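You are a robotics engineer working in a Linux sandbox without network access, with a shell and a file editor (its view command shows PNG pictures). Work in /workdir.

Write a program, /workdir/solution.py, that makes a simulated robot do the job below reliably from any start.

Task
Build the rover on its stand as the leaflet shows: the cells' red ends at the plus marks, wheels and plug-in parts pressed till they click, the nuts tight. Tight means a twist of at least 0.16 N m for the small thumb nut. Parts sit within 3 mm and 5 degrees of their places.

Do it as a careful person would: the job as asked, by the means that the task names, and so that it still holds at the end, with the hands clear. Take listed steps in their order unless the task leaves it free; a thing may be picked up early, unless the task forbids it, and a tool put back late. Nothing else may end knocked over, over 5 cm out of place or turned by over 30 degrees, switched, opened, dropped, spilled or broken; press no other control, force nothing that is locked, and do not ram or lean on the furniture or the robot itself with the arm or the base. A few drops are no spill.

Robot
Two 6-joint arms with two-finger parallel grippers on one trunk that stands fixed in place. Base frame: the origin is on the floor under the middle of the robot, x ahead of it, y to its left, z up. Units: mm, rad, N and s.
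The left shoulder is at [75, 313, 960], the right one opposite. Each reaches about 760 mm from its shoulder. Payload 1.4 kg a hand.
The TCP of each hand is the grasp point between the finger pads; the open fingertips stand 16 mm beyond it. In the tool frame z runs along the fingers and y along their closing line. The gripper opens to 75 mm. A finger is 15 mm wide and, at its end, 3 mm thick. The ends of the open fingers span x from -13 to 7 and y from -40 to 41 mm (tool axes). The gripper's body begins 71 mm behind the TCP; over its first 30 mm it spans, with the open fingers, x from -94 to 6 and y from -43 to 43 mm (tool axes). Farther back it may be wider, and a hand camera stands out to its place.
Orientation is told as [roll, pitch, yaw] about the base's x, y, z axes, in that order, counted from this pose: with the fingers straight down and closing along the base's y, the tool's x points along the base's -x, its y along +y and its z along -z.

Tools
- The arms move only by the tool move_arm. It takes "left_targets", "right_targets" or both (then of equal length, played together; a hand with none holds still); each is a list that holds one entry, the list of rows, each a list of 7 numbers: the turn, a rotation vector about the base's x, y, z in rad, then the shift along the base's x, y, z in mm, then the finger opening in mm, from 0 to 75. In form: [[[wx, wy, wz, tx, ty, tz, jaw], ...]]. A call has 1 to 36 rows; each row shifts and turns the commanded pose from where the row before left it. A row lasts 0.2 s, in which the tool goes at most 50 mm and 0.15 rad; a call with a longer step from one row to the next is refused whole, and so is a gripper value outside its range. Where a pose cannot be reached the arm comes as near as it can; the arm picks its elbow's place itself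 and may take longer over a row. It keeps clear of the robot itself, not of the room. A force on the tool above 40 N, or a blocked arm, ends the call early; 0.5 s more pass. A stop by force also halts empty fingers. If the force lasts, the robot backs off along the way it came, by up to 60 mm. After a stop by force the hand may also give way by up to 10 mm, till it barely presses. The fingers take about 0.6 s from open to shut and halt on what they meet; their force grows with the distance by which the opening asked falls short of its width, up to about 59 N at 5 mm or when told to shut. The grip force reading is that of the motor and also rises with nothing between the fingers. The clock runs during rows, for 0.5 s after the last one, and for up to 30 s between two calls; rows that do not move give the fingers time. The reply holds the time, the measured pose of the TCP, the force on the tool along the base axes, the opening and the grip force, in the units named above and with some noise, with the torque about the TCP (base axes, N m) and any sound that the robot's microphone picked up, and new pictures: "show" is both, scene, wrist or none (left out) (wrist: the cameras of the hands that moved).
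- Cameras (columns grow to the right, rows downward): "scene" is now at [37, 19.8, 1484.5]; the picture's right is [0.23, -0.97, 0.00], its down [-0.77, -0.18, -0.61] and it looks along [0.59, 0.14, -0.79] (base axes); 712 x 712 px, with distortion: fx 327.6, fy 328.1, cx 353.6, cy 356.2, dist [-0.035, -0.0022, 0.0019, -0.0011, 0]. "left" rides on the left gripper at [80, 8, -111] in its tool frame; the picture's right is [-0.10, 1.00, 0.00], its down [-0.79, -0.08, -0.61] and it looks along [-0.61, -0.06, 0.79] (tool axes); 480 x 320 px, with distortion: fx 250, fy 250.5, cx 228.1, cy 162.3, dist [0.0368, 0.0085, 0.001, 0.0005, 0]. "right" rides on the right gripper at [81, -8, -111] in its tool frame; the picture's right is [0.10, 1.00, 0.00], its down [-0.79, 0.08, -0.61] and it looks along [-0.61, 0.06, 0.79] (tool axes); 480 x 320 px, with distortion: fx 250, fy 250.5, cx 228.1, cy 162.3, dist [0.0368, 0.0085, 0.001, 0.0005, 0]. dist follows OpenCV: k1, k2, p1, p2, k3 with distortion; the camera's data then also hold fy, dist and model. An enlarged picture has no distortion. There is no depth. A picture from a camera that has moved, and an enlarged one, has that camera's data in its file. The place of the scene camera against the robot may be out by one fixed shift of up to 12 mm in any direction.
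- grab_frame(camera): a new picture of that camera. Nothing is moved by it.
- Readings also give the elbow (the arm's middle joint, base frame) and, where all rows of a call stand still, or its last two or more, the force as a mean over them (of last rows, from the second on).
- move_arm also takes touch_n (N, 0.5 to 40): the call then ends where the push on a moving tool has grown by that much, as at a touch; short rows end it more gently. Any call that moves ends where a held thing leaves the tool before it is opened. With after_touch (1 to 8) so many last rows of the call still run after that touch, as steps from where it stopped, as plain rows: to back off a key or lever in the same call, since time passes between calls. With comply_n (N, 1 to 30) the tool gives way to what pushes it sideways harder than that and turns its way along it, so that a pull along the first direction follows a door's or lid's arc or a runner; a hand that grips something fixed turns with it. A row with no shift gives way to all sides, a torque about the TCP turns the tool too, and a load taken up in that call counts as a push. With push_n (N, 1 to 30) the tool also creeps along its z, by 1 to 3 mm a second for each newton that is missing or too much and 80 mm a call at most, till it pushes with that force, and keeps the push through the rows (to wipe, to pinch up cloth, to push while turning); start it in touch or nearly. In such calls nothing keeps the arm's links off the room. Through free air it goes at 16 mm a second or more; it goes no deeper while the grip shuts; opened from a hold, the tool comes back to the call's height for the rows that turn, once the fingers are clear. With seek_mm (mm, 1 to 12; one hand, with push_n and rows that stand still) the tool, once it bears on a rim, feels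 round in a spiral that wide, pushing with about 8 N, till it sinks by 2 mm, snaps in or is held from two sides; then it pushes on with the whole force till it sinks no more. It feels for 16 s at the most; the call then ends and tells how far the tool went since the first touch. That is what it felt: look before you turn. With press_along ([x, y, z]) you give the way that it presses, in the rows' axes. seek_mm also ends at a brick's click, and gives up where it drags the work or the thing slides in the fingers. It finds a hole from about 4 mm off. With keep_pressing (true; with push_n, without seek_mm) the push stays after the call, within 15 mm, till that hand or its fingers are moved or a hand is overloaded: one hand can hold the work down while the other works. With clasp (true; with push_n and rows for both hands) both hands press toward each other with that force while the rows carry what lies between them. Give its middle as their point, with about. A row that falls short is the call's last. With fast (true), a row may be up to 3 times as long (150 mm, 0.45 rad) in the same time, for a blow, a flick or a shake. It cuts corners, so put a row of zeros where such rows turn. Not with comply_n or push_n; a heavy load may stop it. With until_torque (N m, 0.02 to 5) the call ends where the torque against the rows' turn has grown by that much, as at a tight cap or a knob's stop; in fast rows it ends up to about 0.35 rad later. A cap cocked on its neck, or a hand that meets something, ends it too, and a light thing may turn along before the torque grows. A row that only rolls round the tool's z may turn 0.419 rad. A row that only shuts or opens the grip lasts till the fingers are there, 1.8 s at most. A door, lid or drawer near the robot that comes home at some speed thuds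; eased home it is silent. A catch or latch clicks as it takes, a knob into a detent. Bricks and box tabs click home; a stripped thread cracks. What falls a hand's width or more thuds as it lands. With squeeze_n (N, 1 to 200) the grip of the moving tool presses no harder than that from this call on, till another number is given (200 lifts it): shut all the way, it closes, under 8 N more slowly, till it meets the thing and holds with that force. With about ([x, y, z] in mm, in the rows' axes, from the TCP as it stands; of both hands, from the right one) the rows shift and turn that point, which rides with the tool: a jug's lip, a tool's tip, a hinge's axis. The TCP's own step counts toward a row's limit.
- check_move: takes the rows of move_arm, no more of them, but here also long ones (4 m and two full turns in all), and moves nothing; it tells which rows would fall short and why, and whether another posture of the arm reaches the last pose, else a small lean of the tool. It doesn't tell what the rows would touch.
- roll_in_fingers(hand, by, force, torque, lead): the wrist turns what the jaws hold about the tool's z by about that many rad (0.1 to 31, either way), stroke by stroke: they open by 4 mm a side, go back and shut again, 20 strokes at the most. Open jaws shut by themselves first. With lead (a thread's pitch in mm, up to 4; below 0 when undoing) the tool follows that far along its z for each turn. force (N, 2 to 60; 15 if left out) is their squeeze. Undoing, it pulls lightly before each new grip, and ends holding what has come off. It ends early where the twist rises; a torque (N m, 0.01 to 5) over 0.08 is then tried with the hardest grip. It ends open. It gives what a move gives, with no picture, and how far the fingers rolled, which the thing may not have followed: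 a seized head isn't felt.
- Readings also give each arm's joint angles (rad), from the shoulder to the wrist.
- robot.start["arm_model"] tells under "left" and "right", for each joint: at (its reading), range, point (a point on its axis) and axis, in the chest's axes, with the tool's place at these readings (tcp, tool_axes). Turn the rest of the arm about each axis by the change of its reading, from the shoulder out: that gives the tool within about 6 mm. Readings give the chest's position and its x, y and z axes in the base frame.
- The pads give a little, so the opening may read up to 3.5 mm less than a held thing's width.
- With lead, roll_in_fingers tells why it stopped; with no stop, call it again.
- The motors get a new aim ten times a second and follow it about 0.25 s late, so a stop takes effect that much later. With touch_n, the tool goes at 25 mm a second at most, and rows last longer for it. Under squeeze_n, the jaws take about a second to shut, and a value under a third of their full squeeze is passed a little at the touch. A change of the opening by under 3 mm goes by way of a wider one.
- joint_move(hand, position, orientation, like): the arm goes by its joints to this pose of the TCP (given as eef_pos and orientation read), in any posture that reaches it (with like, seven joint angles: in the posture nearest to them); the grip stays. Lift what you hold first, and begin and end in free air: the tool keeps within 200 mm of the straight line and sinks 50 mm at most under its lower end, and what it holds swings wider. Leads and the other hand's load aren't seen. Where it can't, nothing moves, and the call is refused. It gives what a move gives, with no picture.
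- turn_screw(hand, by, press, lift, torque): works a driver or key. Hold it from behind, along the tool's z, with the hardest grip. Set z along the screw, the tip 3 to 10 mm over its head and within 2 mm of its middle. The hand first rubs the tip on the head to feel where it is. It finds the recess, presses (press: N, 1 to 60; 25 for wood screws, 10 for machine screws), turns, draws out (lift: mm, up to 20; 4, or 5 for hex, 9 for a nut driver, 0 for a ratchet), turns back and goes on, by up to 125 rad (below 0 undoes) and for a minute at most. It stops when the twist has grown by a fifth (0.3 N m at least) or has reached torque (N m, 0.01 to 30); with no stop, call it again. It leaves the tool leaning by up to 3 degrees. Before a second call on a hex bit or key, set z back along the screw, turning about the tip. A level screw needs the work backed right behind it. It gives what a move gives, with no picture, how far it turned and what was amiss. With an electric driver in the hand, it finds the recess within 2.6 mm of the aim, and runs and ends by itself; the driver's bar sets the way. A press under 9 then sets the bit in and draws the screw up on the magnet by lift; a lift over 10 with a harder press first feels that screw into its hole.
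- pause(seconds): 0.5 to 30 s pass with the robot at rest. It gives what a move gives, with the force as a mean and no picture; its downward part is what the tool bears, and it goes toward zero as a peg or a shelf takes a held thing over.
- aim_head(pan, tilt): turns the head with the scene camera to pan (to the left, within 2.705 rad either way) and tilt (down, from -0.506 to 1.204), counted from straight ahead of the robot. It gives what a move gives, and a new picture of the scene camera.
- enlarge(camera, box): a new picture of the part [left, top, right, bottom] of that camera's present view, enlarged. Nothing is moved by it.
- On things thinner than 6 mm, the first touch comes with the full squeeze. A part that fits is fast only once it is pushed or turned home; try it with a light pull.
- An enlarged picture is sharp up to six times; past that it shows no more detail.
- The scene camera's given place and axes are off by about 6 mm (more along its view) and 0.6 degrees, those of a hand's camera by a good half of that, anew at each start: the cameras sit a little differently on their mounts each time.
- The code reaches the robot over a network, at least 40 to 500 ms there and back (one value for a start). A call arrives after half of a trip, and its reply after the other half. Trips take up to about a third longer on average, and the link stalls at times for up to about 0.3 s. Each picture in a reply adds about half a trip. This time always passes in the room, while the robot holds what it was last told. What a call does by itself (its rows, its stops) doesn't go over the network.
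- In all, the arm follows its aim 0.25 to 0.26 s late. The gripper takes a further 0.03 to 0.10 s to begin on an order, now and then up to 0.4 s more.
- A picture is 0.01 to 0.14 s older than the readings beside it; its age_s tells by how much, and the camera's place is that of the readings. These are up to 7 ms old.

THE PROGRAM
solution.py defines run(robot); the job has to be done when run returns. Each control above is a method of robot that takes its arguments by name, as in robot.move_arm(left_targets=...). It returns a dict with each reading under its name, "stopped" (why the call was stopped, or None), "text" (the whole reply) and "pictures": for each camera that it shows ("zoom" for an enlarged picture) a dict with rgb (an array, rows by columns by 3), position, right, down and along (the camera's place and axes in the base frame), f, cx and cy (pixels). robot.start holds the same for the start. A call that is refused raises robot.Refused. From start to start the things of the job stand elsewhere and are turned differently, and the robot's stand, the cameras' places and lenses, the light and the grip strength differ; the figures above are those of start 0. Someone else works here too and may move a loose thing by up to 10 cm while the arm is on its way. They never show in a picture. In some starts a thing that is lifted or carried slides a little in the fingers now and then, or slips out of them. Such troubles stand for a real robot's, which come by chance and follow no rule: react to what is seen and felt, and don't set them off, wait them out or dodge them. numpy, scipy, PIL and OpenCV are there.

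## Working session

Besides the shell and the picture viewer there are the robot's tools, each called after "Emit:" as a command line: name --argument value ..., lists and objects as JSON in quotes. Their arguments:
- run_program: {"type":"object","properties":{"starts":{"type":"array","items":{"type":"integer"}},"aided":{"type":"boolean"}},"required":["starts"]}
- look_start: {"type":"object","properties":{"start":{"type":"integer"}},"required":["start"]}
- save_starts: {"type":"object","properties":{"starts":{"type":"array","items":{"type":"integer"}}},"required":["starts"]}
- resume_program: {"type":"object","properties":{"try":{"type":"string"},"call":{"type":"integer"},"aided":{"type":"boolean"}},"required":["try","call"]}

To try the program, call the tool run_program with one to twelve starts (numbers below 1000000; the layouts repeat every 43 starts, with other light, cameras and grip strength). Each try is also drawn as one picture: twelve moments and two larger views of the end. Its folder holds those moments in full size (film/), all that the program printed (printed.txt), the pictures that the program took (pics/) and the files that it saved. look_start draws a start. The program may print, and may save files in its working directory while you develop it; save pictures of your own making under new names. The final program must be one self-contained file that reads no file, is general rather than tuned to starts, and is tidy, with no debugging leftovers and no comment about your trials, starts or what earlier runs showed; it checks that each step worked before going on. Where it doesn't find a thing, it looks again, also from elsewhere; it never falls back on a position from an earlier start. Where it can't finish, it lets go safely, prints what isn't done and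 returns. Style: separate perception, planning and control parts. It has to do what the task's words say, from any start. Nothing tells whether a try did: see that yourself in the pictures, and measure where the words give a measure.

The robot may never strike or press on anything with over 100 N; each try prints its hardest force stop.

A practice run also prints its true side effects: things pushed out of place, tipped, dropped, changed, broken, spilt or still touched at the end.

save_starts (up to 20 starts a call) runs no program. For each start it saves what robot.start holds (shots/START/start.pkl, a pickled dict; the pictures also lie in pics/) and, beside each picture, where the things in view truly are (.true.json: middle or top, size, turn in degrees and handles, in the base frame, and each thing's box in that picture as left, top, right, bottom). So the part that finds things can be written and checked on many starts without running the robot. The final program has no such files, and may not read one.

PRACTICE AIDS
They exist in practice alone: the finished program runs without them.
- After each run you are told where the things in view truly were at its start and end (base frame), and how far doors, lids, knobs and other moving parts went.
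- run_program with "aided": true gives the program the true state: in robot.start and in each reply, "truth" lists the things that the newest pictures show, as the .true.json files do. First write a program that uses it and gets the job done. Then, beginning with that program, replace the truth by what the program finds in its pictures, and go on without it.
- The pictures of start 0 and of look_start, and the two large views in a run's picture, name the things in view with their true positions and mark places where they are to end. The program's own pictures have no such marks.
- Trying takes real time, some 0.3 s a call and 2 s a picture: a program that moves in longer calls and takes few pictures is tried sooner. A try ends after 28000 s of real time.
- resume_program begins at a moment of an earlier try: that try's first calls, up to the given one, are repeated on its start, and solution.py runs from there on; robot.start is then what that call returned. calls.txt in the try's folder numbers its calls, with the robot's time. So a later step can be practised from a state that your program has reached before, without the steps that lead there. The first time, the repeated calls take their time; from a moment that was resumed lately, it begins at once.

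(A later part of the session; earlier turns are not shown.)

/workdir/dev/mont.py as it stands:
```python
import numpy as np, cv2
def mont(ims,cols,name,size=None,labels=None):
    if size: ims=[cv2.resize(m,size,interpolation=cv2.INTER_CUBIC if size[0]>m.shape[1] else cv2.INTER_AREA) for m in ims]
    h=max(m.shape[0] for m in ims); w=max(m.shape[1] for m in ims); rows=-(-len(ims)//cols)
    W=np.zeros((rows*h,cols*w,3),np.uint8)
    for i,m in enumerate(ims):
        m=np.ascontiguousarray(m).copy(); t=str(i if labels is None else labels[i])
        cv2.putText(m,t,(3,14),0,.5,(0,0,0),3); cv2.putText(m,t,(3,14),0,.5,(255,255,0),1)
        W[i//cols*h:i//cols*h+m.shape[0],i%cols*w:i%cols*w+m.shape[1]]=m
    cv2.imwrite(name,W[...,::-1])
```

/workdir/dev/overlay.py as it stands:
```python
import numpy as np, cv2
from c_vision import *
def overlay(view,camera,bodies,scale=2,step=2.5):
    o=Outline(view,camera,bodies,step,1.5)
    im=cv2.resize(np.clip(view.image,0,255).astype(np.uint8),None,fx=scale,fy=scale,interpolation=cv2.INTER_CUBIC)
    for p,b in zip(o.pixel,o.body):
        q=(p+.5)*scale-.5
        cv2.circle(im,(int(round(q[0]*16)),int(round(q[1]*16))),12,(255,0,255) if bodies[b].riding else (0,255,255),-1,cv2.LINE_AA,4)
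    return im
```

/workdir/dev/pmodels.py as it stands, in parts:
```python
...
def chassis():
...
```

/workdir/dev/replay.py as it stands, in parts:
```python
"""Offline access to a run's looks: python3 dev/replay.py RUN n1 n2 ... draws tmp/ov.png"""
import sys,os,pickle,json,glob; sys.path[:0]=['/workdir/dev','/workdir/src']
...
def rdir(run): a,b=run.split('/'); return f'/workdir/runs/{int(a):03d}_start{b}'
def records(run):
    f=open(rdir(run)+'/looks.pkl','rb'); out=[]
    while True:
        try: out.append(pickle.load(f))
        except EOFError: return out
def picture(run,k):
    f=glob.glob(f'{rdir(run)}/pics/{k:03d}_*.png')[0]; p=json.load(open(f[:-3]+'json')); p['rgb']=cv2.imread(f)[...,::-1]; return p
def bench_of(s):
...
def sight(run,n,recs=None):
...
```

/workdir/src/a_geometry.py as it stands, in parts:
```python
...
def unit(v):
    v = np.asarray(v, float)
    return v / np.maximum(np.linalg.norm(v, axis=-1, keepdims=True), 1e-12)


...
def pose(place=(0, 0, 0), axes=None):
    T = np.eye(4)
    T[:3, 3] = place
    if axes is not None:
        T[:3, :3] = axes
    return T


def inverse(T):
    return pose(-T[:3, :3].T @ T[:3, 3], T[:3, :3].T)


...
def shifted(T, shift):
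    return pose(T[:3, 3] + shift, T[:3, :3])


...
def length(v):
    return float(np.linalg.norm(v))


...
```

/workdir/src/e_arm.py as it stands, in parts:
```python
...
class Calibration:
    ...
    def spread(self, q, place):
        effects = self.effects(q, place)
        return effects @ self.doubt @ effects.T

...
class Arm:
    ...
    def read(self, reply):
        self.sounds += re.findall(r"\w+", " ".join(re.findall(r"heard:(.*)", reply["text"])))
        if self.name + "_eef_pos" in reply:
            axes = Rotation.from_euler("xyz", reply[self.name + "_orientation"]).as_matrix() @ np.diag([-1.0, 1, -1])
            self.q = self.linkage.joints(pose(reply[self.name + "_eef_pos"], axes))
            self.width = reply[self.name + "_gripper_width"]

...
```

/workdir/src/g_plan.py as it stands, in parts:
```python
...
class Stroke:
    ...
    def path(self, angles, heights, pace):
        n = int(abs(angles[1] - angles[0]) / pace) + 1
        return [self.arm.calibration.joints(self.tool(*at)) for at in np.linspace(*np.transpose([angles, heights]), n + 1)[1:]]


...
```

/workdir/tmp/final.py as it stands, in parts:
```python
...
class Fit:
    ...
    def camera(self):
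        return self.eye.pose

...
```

View /workdir/tmp/ov.png

```text
The path /workdir/tmp/ov.png does not exist. Please provide a valid path.
```

```bash
cd /workdir; ls runs/016_start6/pics | grep png | sed -n 1,50p | tr '\n' ' '; ls runs/016_start6/pics | wc -l; python3 - <<'EOF'
import sys; sys.path.insert(0,'dev')
from replay import *
print([(r['n'],r['pic'],r['views']) for r in records('16/6') if r['what']=='look'][:20])
EOF
sed -n 10,40p runs/016_start6/calls.txt | cut -c1-100
```

```text
000_left.png 000_right.png 000_scene.png 003_scene.png 004_zoom.png 005_zoom.png 006_zoom.png 007_zoom.png 008_zoom.png 009_zoom.png 010_zoom.png 011_zoom.png 014_right.png 015_right.png 017_right.png 018_right.png 021_right.png 025_left.png 026_left.png 029_left.png 030_left.png 033_left.png 038_left.png 039_zoom.png 041_left.png 042_zoom.png 046_left.png 047_zoom.png 051_left.png 052_zoom.png 055_left.png 056_zoom.png 071_left.png 072_zoom.png 083_left.png 084_zoom.png 087_zoom.png 088_zoom.png 089_zoom.png 090_zoom.png 091_zoom.png 092_zoom.png 093_zoom.png 094_zoom.png 095_zoom.png 096_zoom.png 099_left.png 101_left.png 104_left.png 108_left.png 550
[(14, 14, 1), (17, 16, 1), (19, 17, 1), (23, 19, 1), (26, 21, 1), (28, 22, 1), (33, 24, 2), (36, 26, 2), (40, 28, 2), (44, 30, 2), (47, 32, 2), (59, 34, 2), (69, 36, 2), (82, 47, 1), (84, 48, 1), (86, 49, 1), (89, 50, 1), (91, 51, 1), (94, 52, 1), (96, 53, 1)]
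10 7.4 s enlarge
11 7.9 s enlarge
12 25.5 s move_arm
13 25.8 s grab_frame
14 26.4 s grab_frame
15 29.6 s move_arm
16 29.9 s grab_frame
17 30.5 s grab_frame
18 34.6 s move_arm
19 34.9 s grab_frame
20 39.9 s move_arm
21 44.2 s move_arm
22 44.5 s grab_frame
23 45.1 s grab_frame
24 48.4 s move_arm
25 48.7 s grab_frame
26 49.2 s grab_frame
27 53.4 s move_arm
28 53.7 s grab_frame
29 55.8 s check_move
30 56.1 s check_move
31 60.8 s move_arm
32 61.1 s grab_frame
33 61.6 s enlarge
34 64.2 s move_arm
35 64.5 s grab_frame
36 65.0 s enlarge
37 67.8 s move_arm
38 69.7 s move_arm
39 70.0 s grab_frame
40 70.5 s enlarge
```

```bash
cd /workdir; python3 - <<'EOF'
s=open('dev/replay.py').read()
s=s.replace("f=glob.glob(f'{rdir(run)}/pics/{k:03d}_*.png')[0];","f=sorted(glob.glob(f'{rdir(run)}/pics/*.png'),key=lambda f:int(os.path.basename(f).split('_')[0]))[k-1];")
open('dev/replay.py','w').write(s)
EOF
python3 dev/replay.py 16/6 wide 47 59 69 91 16/7 both 33 48 57 61
```

```text
(no output)
```

View /workdir/tmp/ov.png

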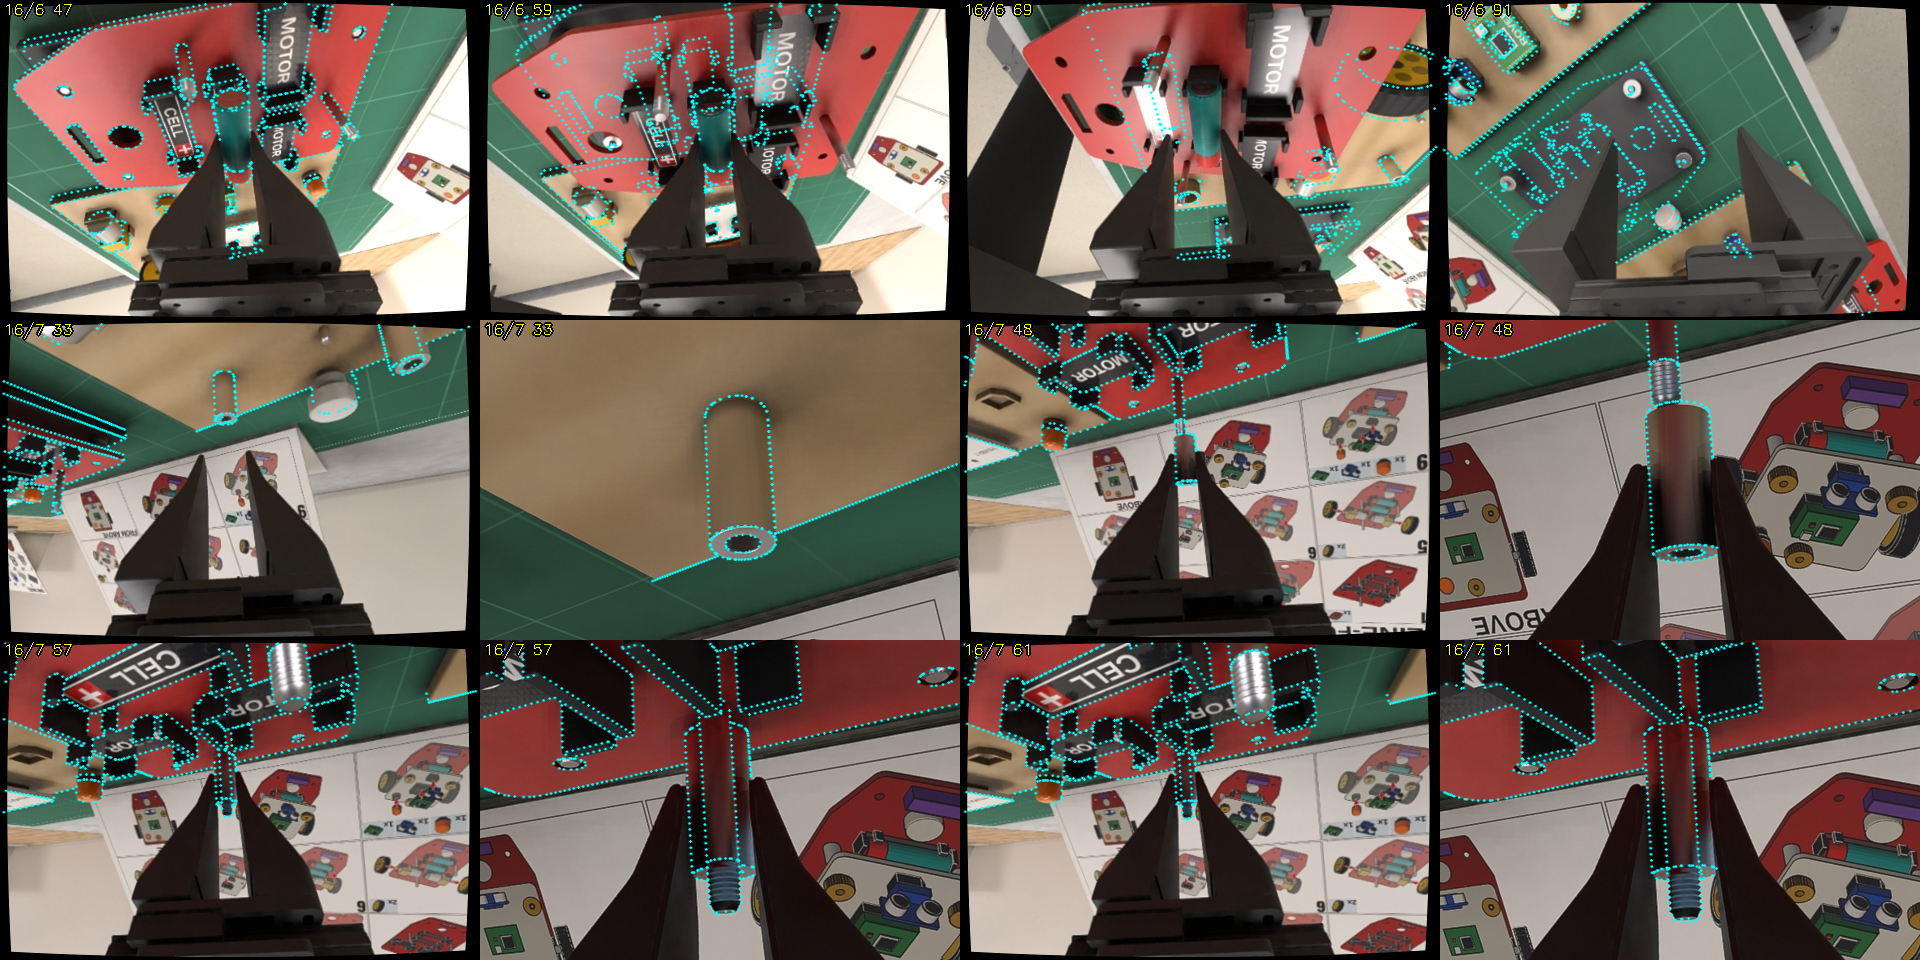

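```bash
cd /workdir; grep '  look [lr]' runs/016_start7/log.txt | sed -n 4,16p; cat > tmp/t1.py <<'EOF'
import sys; sys.path.insert(0,'dev')
from replay import *
run='16/7'; recs=records(run)
for n in (33,36,41,48,57,61):
    s=sight(run,n,recs); at=max(s.fits,key=lambda f:f['support'])['pose']; ray=unit(at[:3,3]-s.camera[:3,3]); out=[]
    for d in (-12,-9,-6,-3,0,3,6):
        ax=np.c_[unit(np.cross(Z,ray)),unit(np.cross(ray,np.cross(Z,ray))),ray]
        b=s.fit(shifted(at,d*ray),spread(3,(3,3,0.01),ax)); out.append(round(float(b.support),2))
    b=s.fit(at,spread(3,(3,3,30),ax))
    print(n,'dist',round(length(at[:3,3]-s.camera[:3,3]),1),at[:3,3],out,'free',round((b.pose-at)[:3,3]@ray,1),'sd',np.sqrt(ray@b.doubt[3:,3:]@ray).round(1), 'in tool',(s.rec['mount']@inverse(s.camera)@at)[:3,3])
print(s.rec['mount'][:3,3], s.bench.chassis.pose[:3,3], s.bench.level)
EOF
python3 tmp/t1.py
```

```text
23   look l <1.4 -0.2 -2.4 | 8.5 6.7 3.7> 0.85 876
26   look l <-0.3 0.1 -0.2 | -0.0 -1.7 1.5> 0.86 668
28   look l <0.5 -0.0 0.1 | -0.4 1.1 -0.6> 0.84 1167
33   look l <-0.5 0.4 -0.2 | -0.3 -0.5 -0.2> 0.86 557
36   look l <0.0 -0.0 0.0 | -0.1 -0.7 0.1> 0.84 558
41   look l <-0.0 -0.1 0.0 | -0.3 1.6 -1.3> 0.74 623
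45   look l <0.0 -0.3 -0.2 | 0.6 -0.7 -1.3> 0.87 356
48   look l <0.1 -0.0 -0.0 | -0.7 -0.6 -1.1> 0.89 655
57   look l <-0.1 -0.2 -0.0 | 0.8 -0.1 -0.1> 0.87 1315
61   look l <0.0 -0.2 0.2 | 0.7 0.6 -0.3> 0.89 1362
66   look l <0.2 0.2 -0.0 | 0.3 0.4 -0.4> 0.87 436
69   look l <-0.1 -0.0 0.1 | 0.3 0.0 0.6> 0.90 614
78   look l <-0.1 -0.2 -0.2 | -0.5 -1.1 -0.4> 0.86 1264
33 dist 155.7 [600.01 155.74 771.62] [0.74, 0.88, 0.9, 0.91, 0.96, 0.86, 0.79] free -0.2 sd 0.3 in tool [29.56  2.47 37.76]
36 dist 153.5 [600.06 155.48 770.94] [0.74, 0.82, 0.9, 0.88, 0.96, 0.85, 0.81] free 0.1 sd 0.3 in tool [15.44 -0.13 29.51]
41 dist 146.3 [601.36 155.61 770.01] [0.7, 0.72, 0.9, 0.87, 0.93, 0.87, 0.82] free 0.1 sd 0.4 in tool [ 1.67  0.39 13.92]
48 dist 146.5 [590.49 -20.92 835.5 ] [0.44, 0.64, 0.7, 0.77, 0.92, 0.92, 0.85] free 3.2 sd 0.4 in tool [ 1.56  0.37 14.09]
57 dist 146.5 [596.83 -25.66 796.85] [0.65, 0.71, 0.81, 0.87, 0.79, 0.83, 0.87] free 2.5 sd 0.8 in tool [ 1.51  0.4  14.05]
61 dist 146.5 [596.85 -25.73 795.62] [0.66, 0.67, 0.82, 0.76, 0.82, 0.82, 0.83] free 3.7 sd 0.9 in tool [ 1.57  0.33 14.03]
[  79.65    9.38 -109.55] [520.48 -23.01 780.02] 744.6159707531774
```

```bash
cd /workdir; python3 dev/replay.py 16/7 zoom plain 41 48 57 61; grep -v '  look [lr]' runs/016_start7/log.txt | cut -c1-150 | grep -v 'hold\|ready' | tail -32
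```

```text
340 probe <0.6 -1.2 -0.2 | 3.4 2.2 40.1> 39.50
341 felt <0.6 -1.0 0.1 | 4.3 2.9 32.6>
344 seen <0.9 -1.9 0.0 | 5.3 3.8 3.1>
345 felt <0.8 -1.4 0.2 | 5.4 3.4 0.7>
348 seen <0.8 -1.6 0.0 | 5.4 3.5 2.2>
348 !! The spacer has not gone in.
358 probe <0.4 -1.0 -0.0 | 2.5 1.5 39.9> 39.50
359 felt <0.6 -0.8 0.1 | 3.9 3.7 33.4>
362 seen <1.0 -1.7 0.1 | 5.3 3.7 3.0>
363 felt <0.7 -1.4 0.3 | 4.8 4.0 0.8>
366 seen <1.1 -1.7 0.2 | 5.2 3.7 1.0>
366 !! The spacer has not gone in.
379 probe <0.6 -0.9 -0.0 | 3.2 1.6 39.6> 39.50
380 felt <0.7 -1.0 0.0 | 4.2 2.8 32.9>
383 seen <1.0 -1.6 -0.2 | 6.0 2.2 3.2>
384 felt <0.5 -1.5 -0.2 | 5.7 2.7 0.4>
387 seen <0.8 -1.6 -0.3 | 5.8 2.5 1.2>
387 !! The spacer has not gone in.
398 left <0.6 -0.5 0.0 | 0.2 0.2 0.6> 0.68 280
398 carry rear spacer right cost 1.9 w12 +12 +8 (29, 0, 81, 0.17) (30, 0, 81, 0.05) from [352.   7. 759.]
403 locate spacer <-0.2 -1.2 -0.0 | -0.4 3.5 1.3> True [np.float64(0.98)] 130
406 locate spacer <-0.6 -1.6 -0.0 | 0.2 -0.2 0.5> True [np.float64(0.96)] 140
408 down <-0.1 0.1 0.1 | -0.3 0.5 1.1>
409 shut 11.90 12 <0.1 -0.3 0.2 | 0.5 0.6 0.8> <0.2 -0.4 0.1 | 0.8 0.1 -0.3>
411 grasped <-0.7 -0.3 -0.0 | -0.4 0.2 -0.0> 0.87 162
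421 probe <-0.1 0.3 0.2 | -1.1 0.0 27.6> 39.50
424 seen <0.6 -0.2 0.2 | -0.0 -0.3 8.6>
425 felt <0.9 0.1 0.5 | -0.4 1.5 0.4>
428 seen <0.8 -0.3 0.2 | 0.0 -0.1 0.8>
432 left <-0.5 -1.0 0.0 | 0.2 0.4 0.3> 0.98 108
432 === rear spacer OK t 915 cpu 133 real 2564
433 === end t 922 cpu 133 real 2573
```

View /workdir/tmp/ov.png

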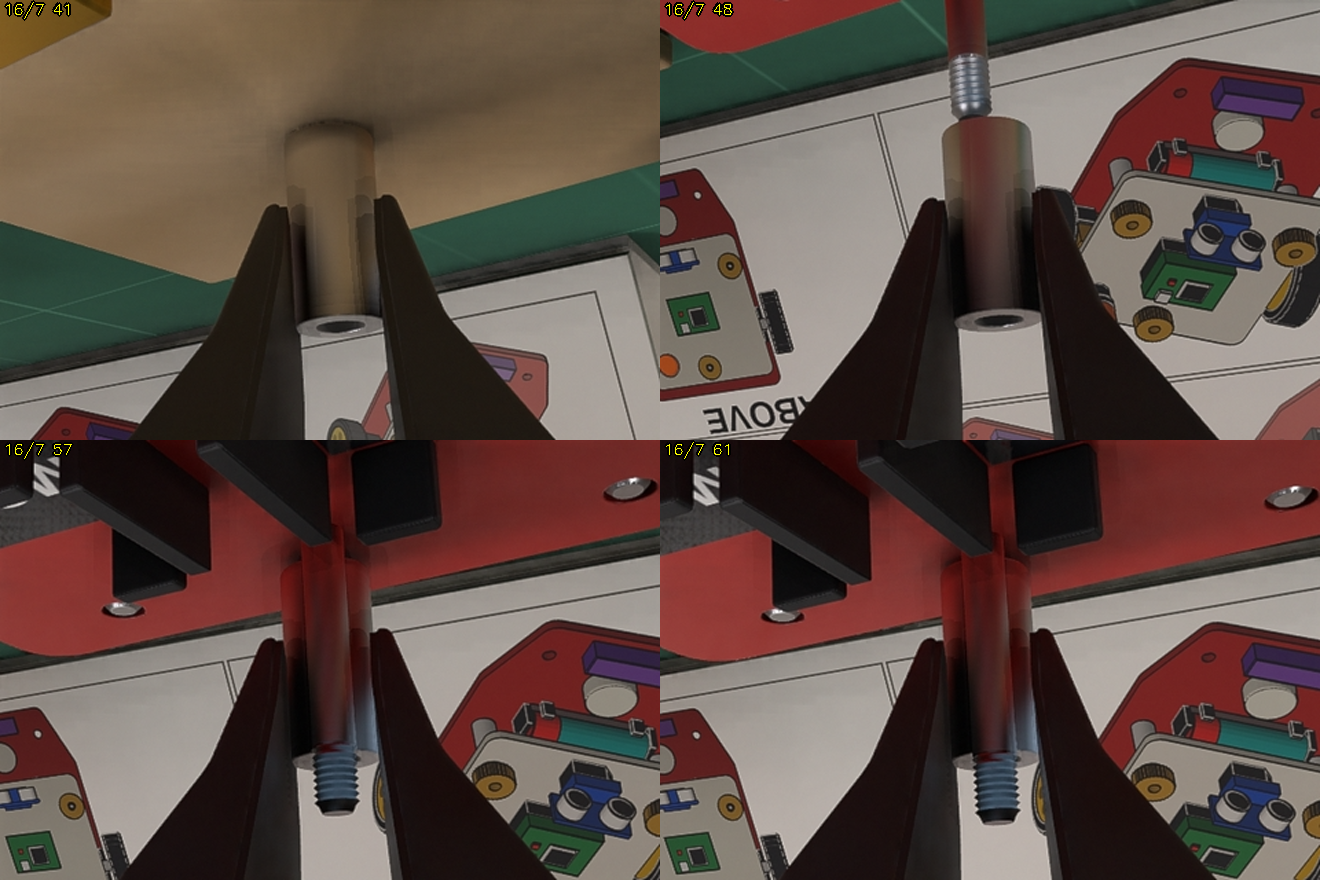

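```bash
cd /workdir; for s in 0 1 4 2 5 10 8 11 9; do echo "-- $s"; grep -h 'carry\|probe\|felt\|seen\|pushed\|^[0-9]* left <' runs/016_start$s/log.txt | grep -v 'carry caster.*xx' | cut -d' ' -f2- | sed 's/ cost [0-9.]* w[0-9]* +[0-9]* +[0-9]* ([^)]*)//; s/ from .*\]//; s/<[^|]*| /</' | awk '{if($1=="carry")printf "\n%s %s %s %s %s %s %s:",$2,$3,$4,$5,$6,$7,$8; else printf " %s",$0}' | awk 'length>60' | cut -c1-230; echo; done
```

```text
-- 0
rear cell left (12, -10, 57, 0.13): pushed 16 <-0.7 -1.0 -0.7> left <0.5 -0.0 0.1> 0.90 165
front cell left (17, 10, 37, 0.32): pushed 16 <-0.4 -2.2 -2.1> left <0.2 -0.4 0.2> 0.81 186
line sensor left (7, 0, 44, 0.3): pushed 14 <-0.5 -0.2 1.1> left <-0.1 0.0 0.3> 0.84 300
caster right (30, 0, 22, 0.3) : pushed 13 <0.8 0.5 -1.5> left <-0.5 -0.2 -0.3> 0.86 70

-- 1
rear cell left (7, 0, 44, 0.32): pushed 16 <-0.3 -0.7 -0.7> left <0.2 -0.4 0.2> 0.79 188
front cell left (0, 0, 52, 0.32): pushed 16 <0.4 0.1 1.7> left <-0.1 -0.6 0.3> 0.70 194
caster right (0, 0, 51, 0.32) : pushed 13 <-1.2 0.3 -1.1> left <0.2 -0.1 -0.1> 0.95 63

-- 4
rear cell left (24, 9, 30, 0.27): pushed 16 <1.4 -0.2 -1.3> left <0.4 -0.9 0.3> 0.78 184
front cell left (17, 9, 37, 0.3): pushed 16 <0.1 -1.3 0.8> left <0.2 -0.5 0.2> 0.68 185
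line sensor left (14, 0, 37, 0.32): !! line sensor: the line sensor is nowhere to be seen
line sensor left (14, 0, 37, 0.32): pushed 14 <-2.8 1.7 9.0> felt <0.7 -0.8 2.0> pushed 20 <-1.4 -1.1 3.6> left <0.4 0.1 0.3> 0.95 320

-- 2
left motor right (22, 0, 29, 0.3): probe <0.5 0.3 1.1> 11 seen <0.0 0.1 0.1> left <0.2 -0.3 0.2> 0.92 225
right motor right (0, 0, 52, 0.17): probe <0.8 -0.2 3.8> 11 seen <-0.1 0.1 0.0> left <0.3 1.0 0.1> 0.86 208
left wheel left (22, 0, 74, 0.13): pushed 10 <0.6 0.0 0.2> left <0.3 0.5 -0.6> 0.76 236
right wheel right (0, 0, 52, 0.26): pushed 10 <-0.8 2.3 2.7> left <-0.3 -0.7 -0.3> 0.92 212

-- 5
left motor right (14, 0, 37, 0.31): probe <-0.1 0.3 0.2> 11 seen <-0.0 -0.1 0.1> left <-0.1 -0.3 0.4> 0.96 215
right motor right (7, 0, 44, 0.32): probe <0.3 -0.1 2.5> 11 seen <0.5 0.2 -0.4> left <0.7 -0.2 0.0> 0.94 241
left wheel left (7, 0, 44, 0.21): pushed 10 <-0.1 -1.9 1.2> left <-0.6 -0.0 -0.7> 0.72 285
right wheel right (0, 0, 52, 0.23): pushed 10 <-0.7 0.1 2.9> left <-0.6 -0.6 -0.1> 0.93 210

-- 10
left motor left (19, 18, 43, 0.21): left <1.6 0.1 0.1> 0.42 271
left motor left (37, 0, 14, 0.22): probe <1.8 -0.1 10.2> 11 felt <0.8 0.1 2.0> seen <0.2 -0.7 -0.1> left <0.1 0.5 0.1> 0.81 316
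right motor right (14, 0, 66, 0.21): probe <-0.2 0.7 2.4> 11 seen <0.2 0.3 0.7> left <0.7 0.1 0.1> 0.92 230
left wheel left (17, 10, 37, 0.28): pushed 10 <-0.9 -4.5 3.0> left <-0.7 0.1 -0.6> 0.78 280
right wheel right (7, 0, 59, 0.2): pushed 10 <-0.4 -0.2 2.7> left <-0.2 -0.6 -0.3> 0.86 205

-- 8
rear spacer right (37, 0, 14, 0.23): probe <2.2 0.4 39.1> 39.50 felt <3.9 -0.3 30.8> seen <5.8 -2.6 0.8> felt <6.2 -1.3 -0.3> seen <6.5 -1.5 0.7> probe <-0.7 -0.2 38.0> 39.50 felt <-0.9 0.7 29.5> seen <-1.6 1.6 0.6> left <-0.4 0.6
left spacer left (30, 0, 81, 0.13): probe <-0.5 -1.4 30.4> 39.50 seen <-0.1 0.3 0.6> left <0.7 0.2 0.2> 0.94 114
right spacer right (7, 0, 59, 0.32): probe <-2.1 -0.6 38.4> 39.50 felt <-0.8 0.6 31.9> seen <-0.2 0.2 -0.3> left <0.1 -0.1 0.1> 0.93 146
deck right (14, 0, 37, 0.32) : probe <-0.6 -1.6 1.6> 11.50 seen <0.4 -0.1 -0.0> left <0.5 -0.3 -0.4> 0.98 532

-- 11
rear spacer left (0, 0, 52, 0.24): probe <-1.2 -0.7 31.6> 39.50 seen <0.3 0.1 0.0> left <0.3 -0.4 0.2> 0.83 142
left spacer left (0, 0, 52, 0.28): probe <0.8 0.8 30.1> 39.50 seen <1.0 0.4 1.5> left <0.5 -0.2 0.2> 0.83 145
right spacer left (7, 2, 45, 0.32): left <-0.5 -0.8 -0.0> 0.71 179
right spacer left (52, 0, 74, 0.15): probe <-0.4 -1.5 33.3> 39.50 seen <-0.3 -0.7 2.9> left <0.6 -0.2 0.2> 0.78 137
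deck right (29, 0, 22, 0.28) : probe <-1.1 0.7 6.7> 11.50 felt <-0.4 0.7 1.6> seen <0.6 0.4 -0.1> left <0.5 0.5 -0.5> 0.80 541

-- 9
rear spacer left (37, 0, 14, 0.27): probe <-0.1 -0.0 32.6> 39.50 seen <0.6 -0.1 -0.0> left <0.0 0.8 0.4> 0.80 216
left spacer left (7, 0, 59, 0.19): probe <0.8 0.5 38.9> 39.50 felt <2.0 0.8 29.0> seen <2.2 -0.2 -0.1> left <-0.2 -0.7 0.1> 0.89 138
right spacer left (37, 0, 86, 0.19): probe <0.4 0.7 32.9> 39.50 seen <0.1 0.0 0.8> left <0.5 -0.3 0.2> 0.97 106
deck right (22, 0, 74, 0.1) : probe <-0.2 -0.6 4.2> 11.50 seen <0.4 -0.3 0.9> left <0.4 -0.2 -0.2> 0.98 548
```

```bash
cd /workdir; echo "--12"; grep -v '  look [lr]' runs/016_start12/log.txt | cut -c1-260 | sed -n 40,50p; echo "--1"; grep -v '  look [lr]' runs/016_start1/log.txt | cut -c1-200 | grep 'found\|locate\|carry\|FAILED' | sed -n 1,26p; echo "--4";  grep -v '  look [lr]' runs/016_start4/log.txt | cut -c1-220 | grep -v 'ready\|hold\|down' | sed -n 1,42p
```

```text
--12
106 !! right spacer: the left arm was stopped: the pose is out of reach
107 carry right spacer left cost 1.2 w12 +12 +8 (22, 0, 74, 0.07) (22, 0, 74, 0.25) from [667. 296. 767.]
   [108 check_move ] left hand would fall short: row 6 (row 6: joint 6 at its end (1 is at the shoulder); short by 3.0 mm and 0.017 rad; no clear posture reaches the last pose from here; it does with the tool turned by [-0.209, -0.157, -0.017] rad about the ba
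   [110 move_arm ] left hand out of reach, approached as far as the arm can: row 1 (row 1: joint 6 at its end (1 is at the shoulder); short by 4.0 mm and 0.035 rad)
110 !! right spacer: the left arm was stopped: the pose is out of reach
110 carry right spacer left cost 1.2 w12 +12 +8 (22, 0, 74, 0.07) (22, 0, 74, 0.25) from [667. 296. 767.]
   [113 move_arm ] left hand out of reach, approached as far as the arm can: row 1 (row 1: joint 6 at its end (1 is at the shoulder); short by 5.0 mm and 0.035 rad)
113 !! right spacer: the left arm was stopped: the pose is out of reach
113 carry right spacer left cost 1.2 w12 +12 +8 (22, 0, 74, 0.07) (22, 0, 74, 0.25) from [667. 296. 767.]
   [116 move_arm ] left hand out of reach, approached as far as the arm can: row 1 (row 1: joint 6 at its end (1 is at the shoulder); short by 5.0 mm and 0.035 rad)
116 !! right spacer: the left arm was stopped: the pose is out of reach
--1
13 found deck [406.6 -239.0 763.5] 1.00 True 1.69
13 found motor [217.2 -130.4 767.2] 1.00 True 1.36
13 found wheel [233.6 -258.2 782.5] 1.00 True 1.76
13 found distance sensor [404.4 -111.1 771.9] 1.00 True 1.46
13 found control module [345.9 -111.1 764.3] 1.00 True 1.18
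13 found caster [201.7 137.6 777.6] 1.00 True 1.77
13 found beacon [457.1 -111.0 769.0] 1.00 True 1.61
13 found nut [288.1 -100.8 761.1] -1.00 True 1.55
13 found nut [287.9 -161.6 761.1] -1.00 True 1.50
13 found nut [287.9 -222.4 761.1] -1.00 True 1.48
13 found spacer [375.6 272.7 778.6] 1.00 True 1.37
13 found spacer [496.7 312.0 778.6] 1.00 True 1.42
13 found spacer [327.5 313.9 778.6] 1.00 True 1.34
38   look FAILED r <0.0 0.0 0.0 | 0.0 0.0 0.0> 0.00 0
47 found line sensor [166.6 375.6 764.6] 1.00 True 1.36
47 carry rear cell left cost 0.2 w18 +8 +8 (7, 0, 45, 0.32) (7, 0, 44, 0.32) from [295. 304. 774.]
52 locate cell <-0.6 0.0 0.0 | -0.0 0.1 -0.3> True [np.float64(0.73)] 235
55 locate cell <-0.4 0.0 0.0 | -0.1 -0.5 -0.5> True [np.float64(0.74)] 246
75 carry front cell left cost 0.7 w18 +12 +8 (0, 0, 52, 0.32) (0, 0, 52, 0.32) from [240. 305. 774.]
80 locate cell <-0.4 0.0 0.1 | -0.2 0.0 -0.3> True [np.float64(0.74)] 235
83 locate cell <-0.3 0.0 -0.2 | 0.0 -0.2 -0.4> True [np.float64(0.7)] 242
105 === line sensor FAILED t 199 cpu 81 real 691
105 carry caster left cost 0.3 w27 +12 +8 (0, 0, 51, 0.32) (0, 0, 52, 0.32) from [202. 138. 764.]
110 locate caster <0.1 0.1 0.0 | 0.2 0.0 0.2> True [np.float64(0.51)] 102
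113 locate caster <0.0 -0.0 -0.0 | 0.1 -0.1 0.0> True [np.float64(0.0)] 106
125 found caster [201.9 137.3 777.6] 1.00 True 1.76
--4
11 found control module [285.0 -423.6 752.4] 1.00 True 1.12
11 found line sensor [287.3 231.0 753.2] 0.97 False 1.63
11 found caster [621.9 -28.7 755.8] 1.00 True 1.63
11 found spacer [618.0 232.5 756.9] 1.00 True 1.35
11 found spacer [572.0 228.6 766.9] 1.00 True 1.26
11 found spacer [536.5 204.8 766.9] 1.00 True 1.16
11 === surveyed t 6 cpu 23 real 101
28 === prepared t 62 cpu 28 real 194
28 carry rear cell left cost 1.9 w18 +12 +6 (22, 0, 30, 0.28) (24, 9, 30, 0.28) from [393. 229. 762.]
33 locate cell <-0.5 -0.0 -0.1 | -0.1 0.1 -0.5> True [np.float64(0.72)] 248
36 locate cell <-0.3 -0.0 0.1 | -0.1 -0.8 -0.6> True [np.float64(0.63)] 250
40 shut 16.90 18 <-0.1 -0.2 0.0 | 1.2 -0.8 0.3> <-0.0 0.2 0.0 | 0.3 -0.3 0.5>
42 grasped <-0.3 -0.0 -0.2 | -0.7 -1.1 0.2> 0.58 236
   [43 move_arm ] stopped in row 6 (left hand): the held thing left the tool
43 !! rear cell: the cell has slipped
44 carry rear cell left cost 1.9 w18 +12 +6 (22, 0, 30, 0.28) (24, 9, 30, 0.27) from [339. 228. 762.]
49 locate cell <-0.6 -0.0 0.3 | -0.4 0.0 -0.7> True [np.float64(0.72)] 248
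52 locate cell <-0.5 -0.0 0.1 | -0.3 -0.8 -0.6> True [np.float64(0.7)] 259
57 shut 16.60 18 <0.2 0.3 0.1 | -1.0 1.2 -0.1> <-0.0 0.1 0.1 | -0.2 0.3 0.3>
59 grasped <0.4 0.0 0.4 | -0.5 -0.2 -0.2> 0.60 210
   [71 move_arm {'touch_n': 16}] heard: snap | stopped in row 19 (left hand): touch
71 pushed 16 <-0.5 -0.3 0.2 | 1.4 -0.2 -1.3>
75 left <-1.1 -0.0 -0.0 | 0.4 -0.9 0.3> 0.78 184
75 === rear cell OK t 126 cpu 41 real 408
84 found cell [393.4 228.9 761.6] -0.99 True 1.30
84 carry front cell left cost 0.9 w18 +12 +8 (14, -2, 38, 0.3) (17, 9, 37, 0.3) from [393. 229. 762.]
89 locate cell <-0.2 0.0 -0.6 | -2.0 0.5 -0.2> True [np.float64(0.59)] 256
92 locate cell <-0.7 -0.0 0.3 | -0.5 -0.4 -0.6> True [np.float64(0.63)] 248
97 shut 17.00 18 <-0.0 -0.0 -0.1 | 0.3 -0.6 -0.2> <-0.0 0.2 -0.2 | -1.1 -0.8 -0.6>
99 grasped <-0.4 -0.0 0.5 | -0.3 -0.4 -0.3> 0.60 222
103   slid? <-0.0 -0.0 0.0 | 0.1 -0.1 -0.1> 0.58 <-1.4 0.1 -0.0 | 0.1 -0.7 0.0> 0.60
106   slid? <0.1 0.0 -0.0 | 0.0 0.1 0.0> 0.58 <0.4 0.0 0.1 | -0.1 0.6 0.6> 0.60
   [111 move_arm {'touch_n': 16}] heard: snap | stopped in row 20 (left hand): touch
111 pushed 16 <-0.5 -0.5 0.0 | 0.1 -1.3 0.8>
115 left <-0.9 -0.0 -0.2 | 0.2 -0.5 0.2> 0.68 185
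115 === front cell OK t 184 cpu 55 real 627
115 carry line sensor left cost 2.0 w46 +12 +8 (20, 14, 37, 0.31) (14, 0, 37, 0.32) from [290. 231. 743.]
120 locate line sensor <-3.6 -3.2 -3.2 | 0.9 0.4 1.0> False [np.float64(0.3)] 327
120 !! line sensor: the line sensor is not where it was
151 !! line sensor: the line sensor is nowhere to be seen
160 found line sensor [287.3 230.8 753.6] 0.96 False 1.65
160 carry line sensor left cost 2.1 w46 +12 +8 (21, 16, 37, 0.29) (14, 0, 37, 0.32) from [290. 231. 744.]
```

```bash
cd /workdir; python3 dev/replay.py 16/1 wide 47 both 110 113 16/4 both 120 16/10 zoom $(grep 'left <1\|left <.*1.6 0.1 0.1' runs/016_start10/log.txt | head -1 | cut -d' ' -f1) 16/12 wide $(grep 'has not stayed' runs/016_start12/log.txt | head -1 | cut -d' ' -f1) >/dev/null; python3 - <<'EOF'
import cv2,glob,numpy as np
a=cv2.imread('/workdir/tmp/ov.png'); b=cv2.imread(glob.glob('/workdir/runs/016_start1/pics/003_scene.png')[0]); b=cv2.resize(b[130:610,120:600],(640,640))
W=np.zeros((a.shape[0],a.shape[1]+640,3),np.uint8); W[:,:a.shape[1]]=a; W[:640,a.shape[1]:]=b; cv2.imwrite('/workdir/tmp/ov.png',cv2.resize(W,None,fx=.85,fy=.85,interpolation=cv2.INTER_AREA))
EOF
grep -v '  look [lr]' runs/016_start12/log.txt | cut -c1-200 | sed -n 34,40p
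```

```text
92 left <-0.3 -0.5 0.0 | 0.2 0.6 0.1> 0.88 128
92 === left spacer OK t 139 cpu 36 real 428
92 carry right spacer left cost 1.1 w12 +12 +8 (22, 0, 74, 0.08) (22, 0, 74, 0.25) from [667. 296. 766.]
98 locate spacer <-0.1 -0.0 -0.0 | -0.1 -0.2 0.5> True [np.float64(0.9), np.float64(0.87)] 143
101 locate spacer <-0.3 0.1 -0.0 | -0.0 -0.2 0.8> True [np.float64(0.87)] 162
   [106 move_arm ] left hand out of reach, approached as far as the arm can: row 7 (row 7: joint 6 at its end (1 is at the shoulder); short by 4.0 mm and 0.017 rad)
106 !! right spacer: the left arm was stopped: the pose is out of reachTraceback (most recent call last):
  File "<stdin>", line 2, in <module>
IndexError: list index out of range
```

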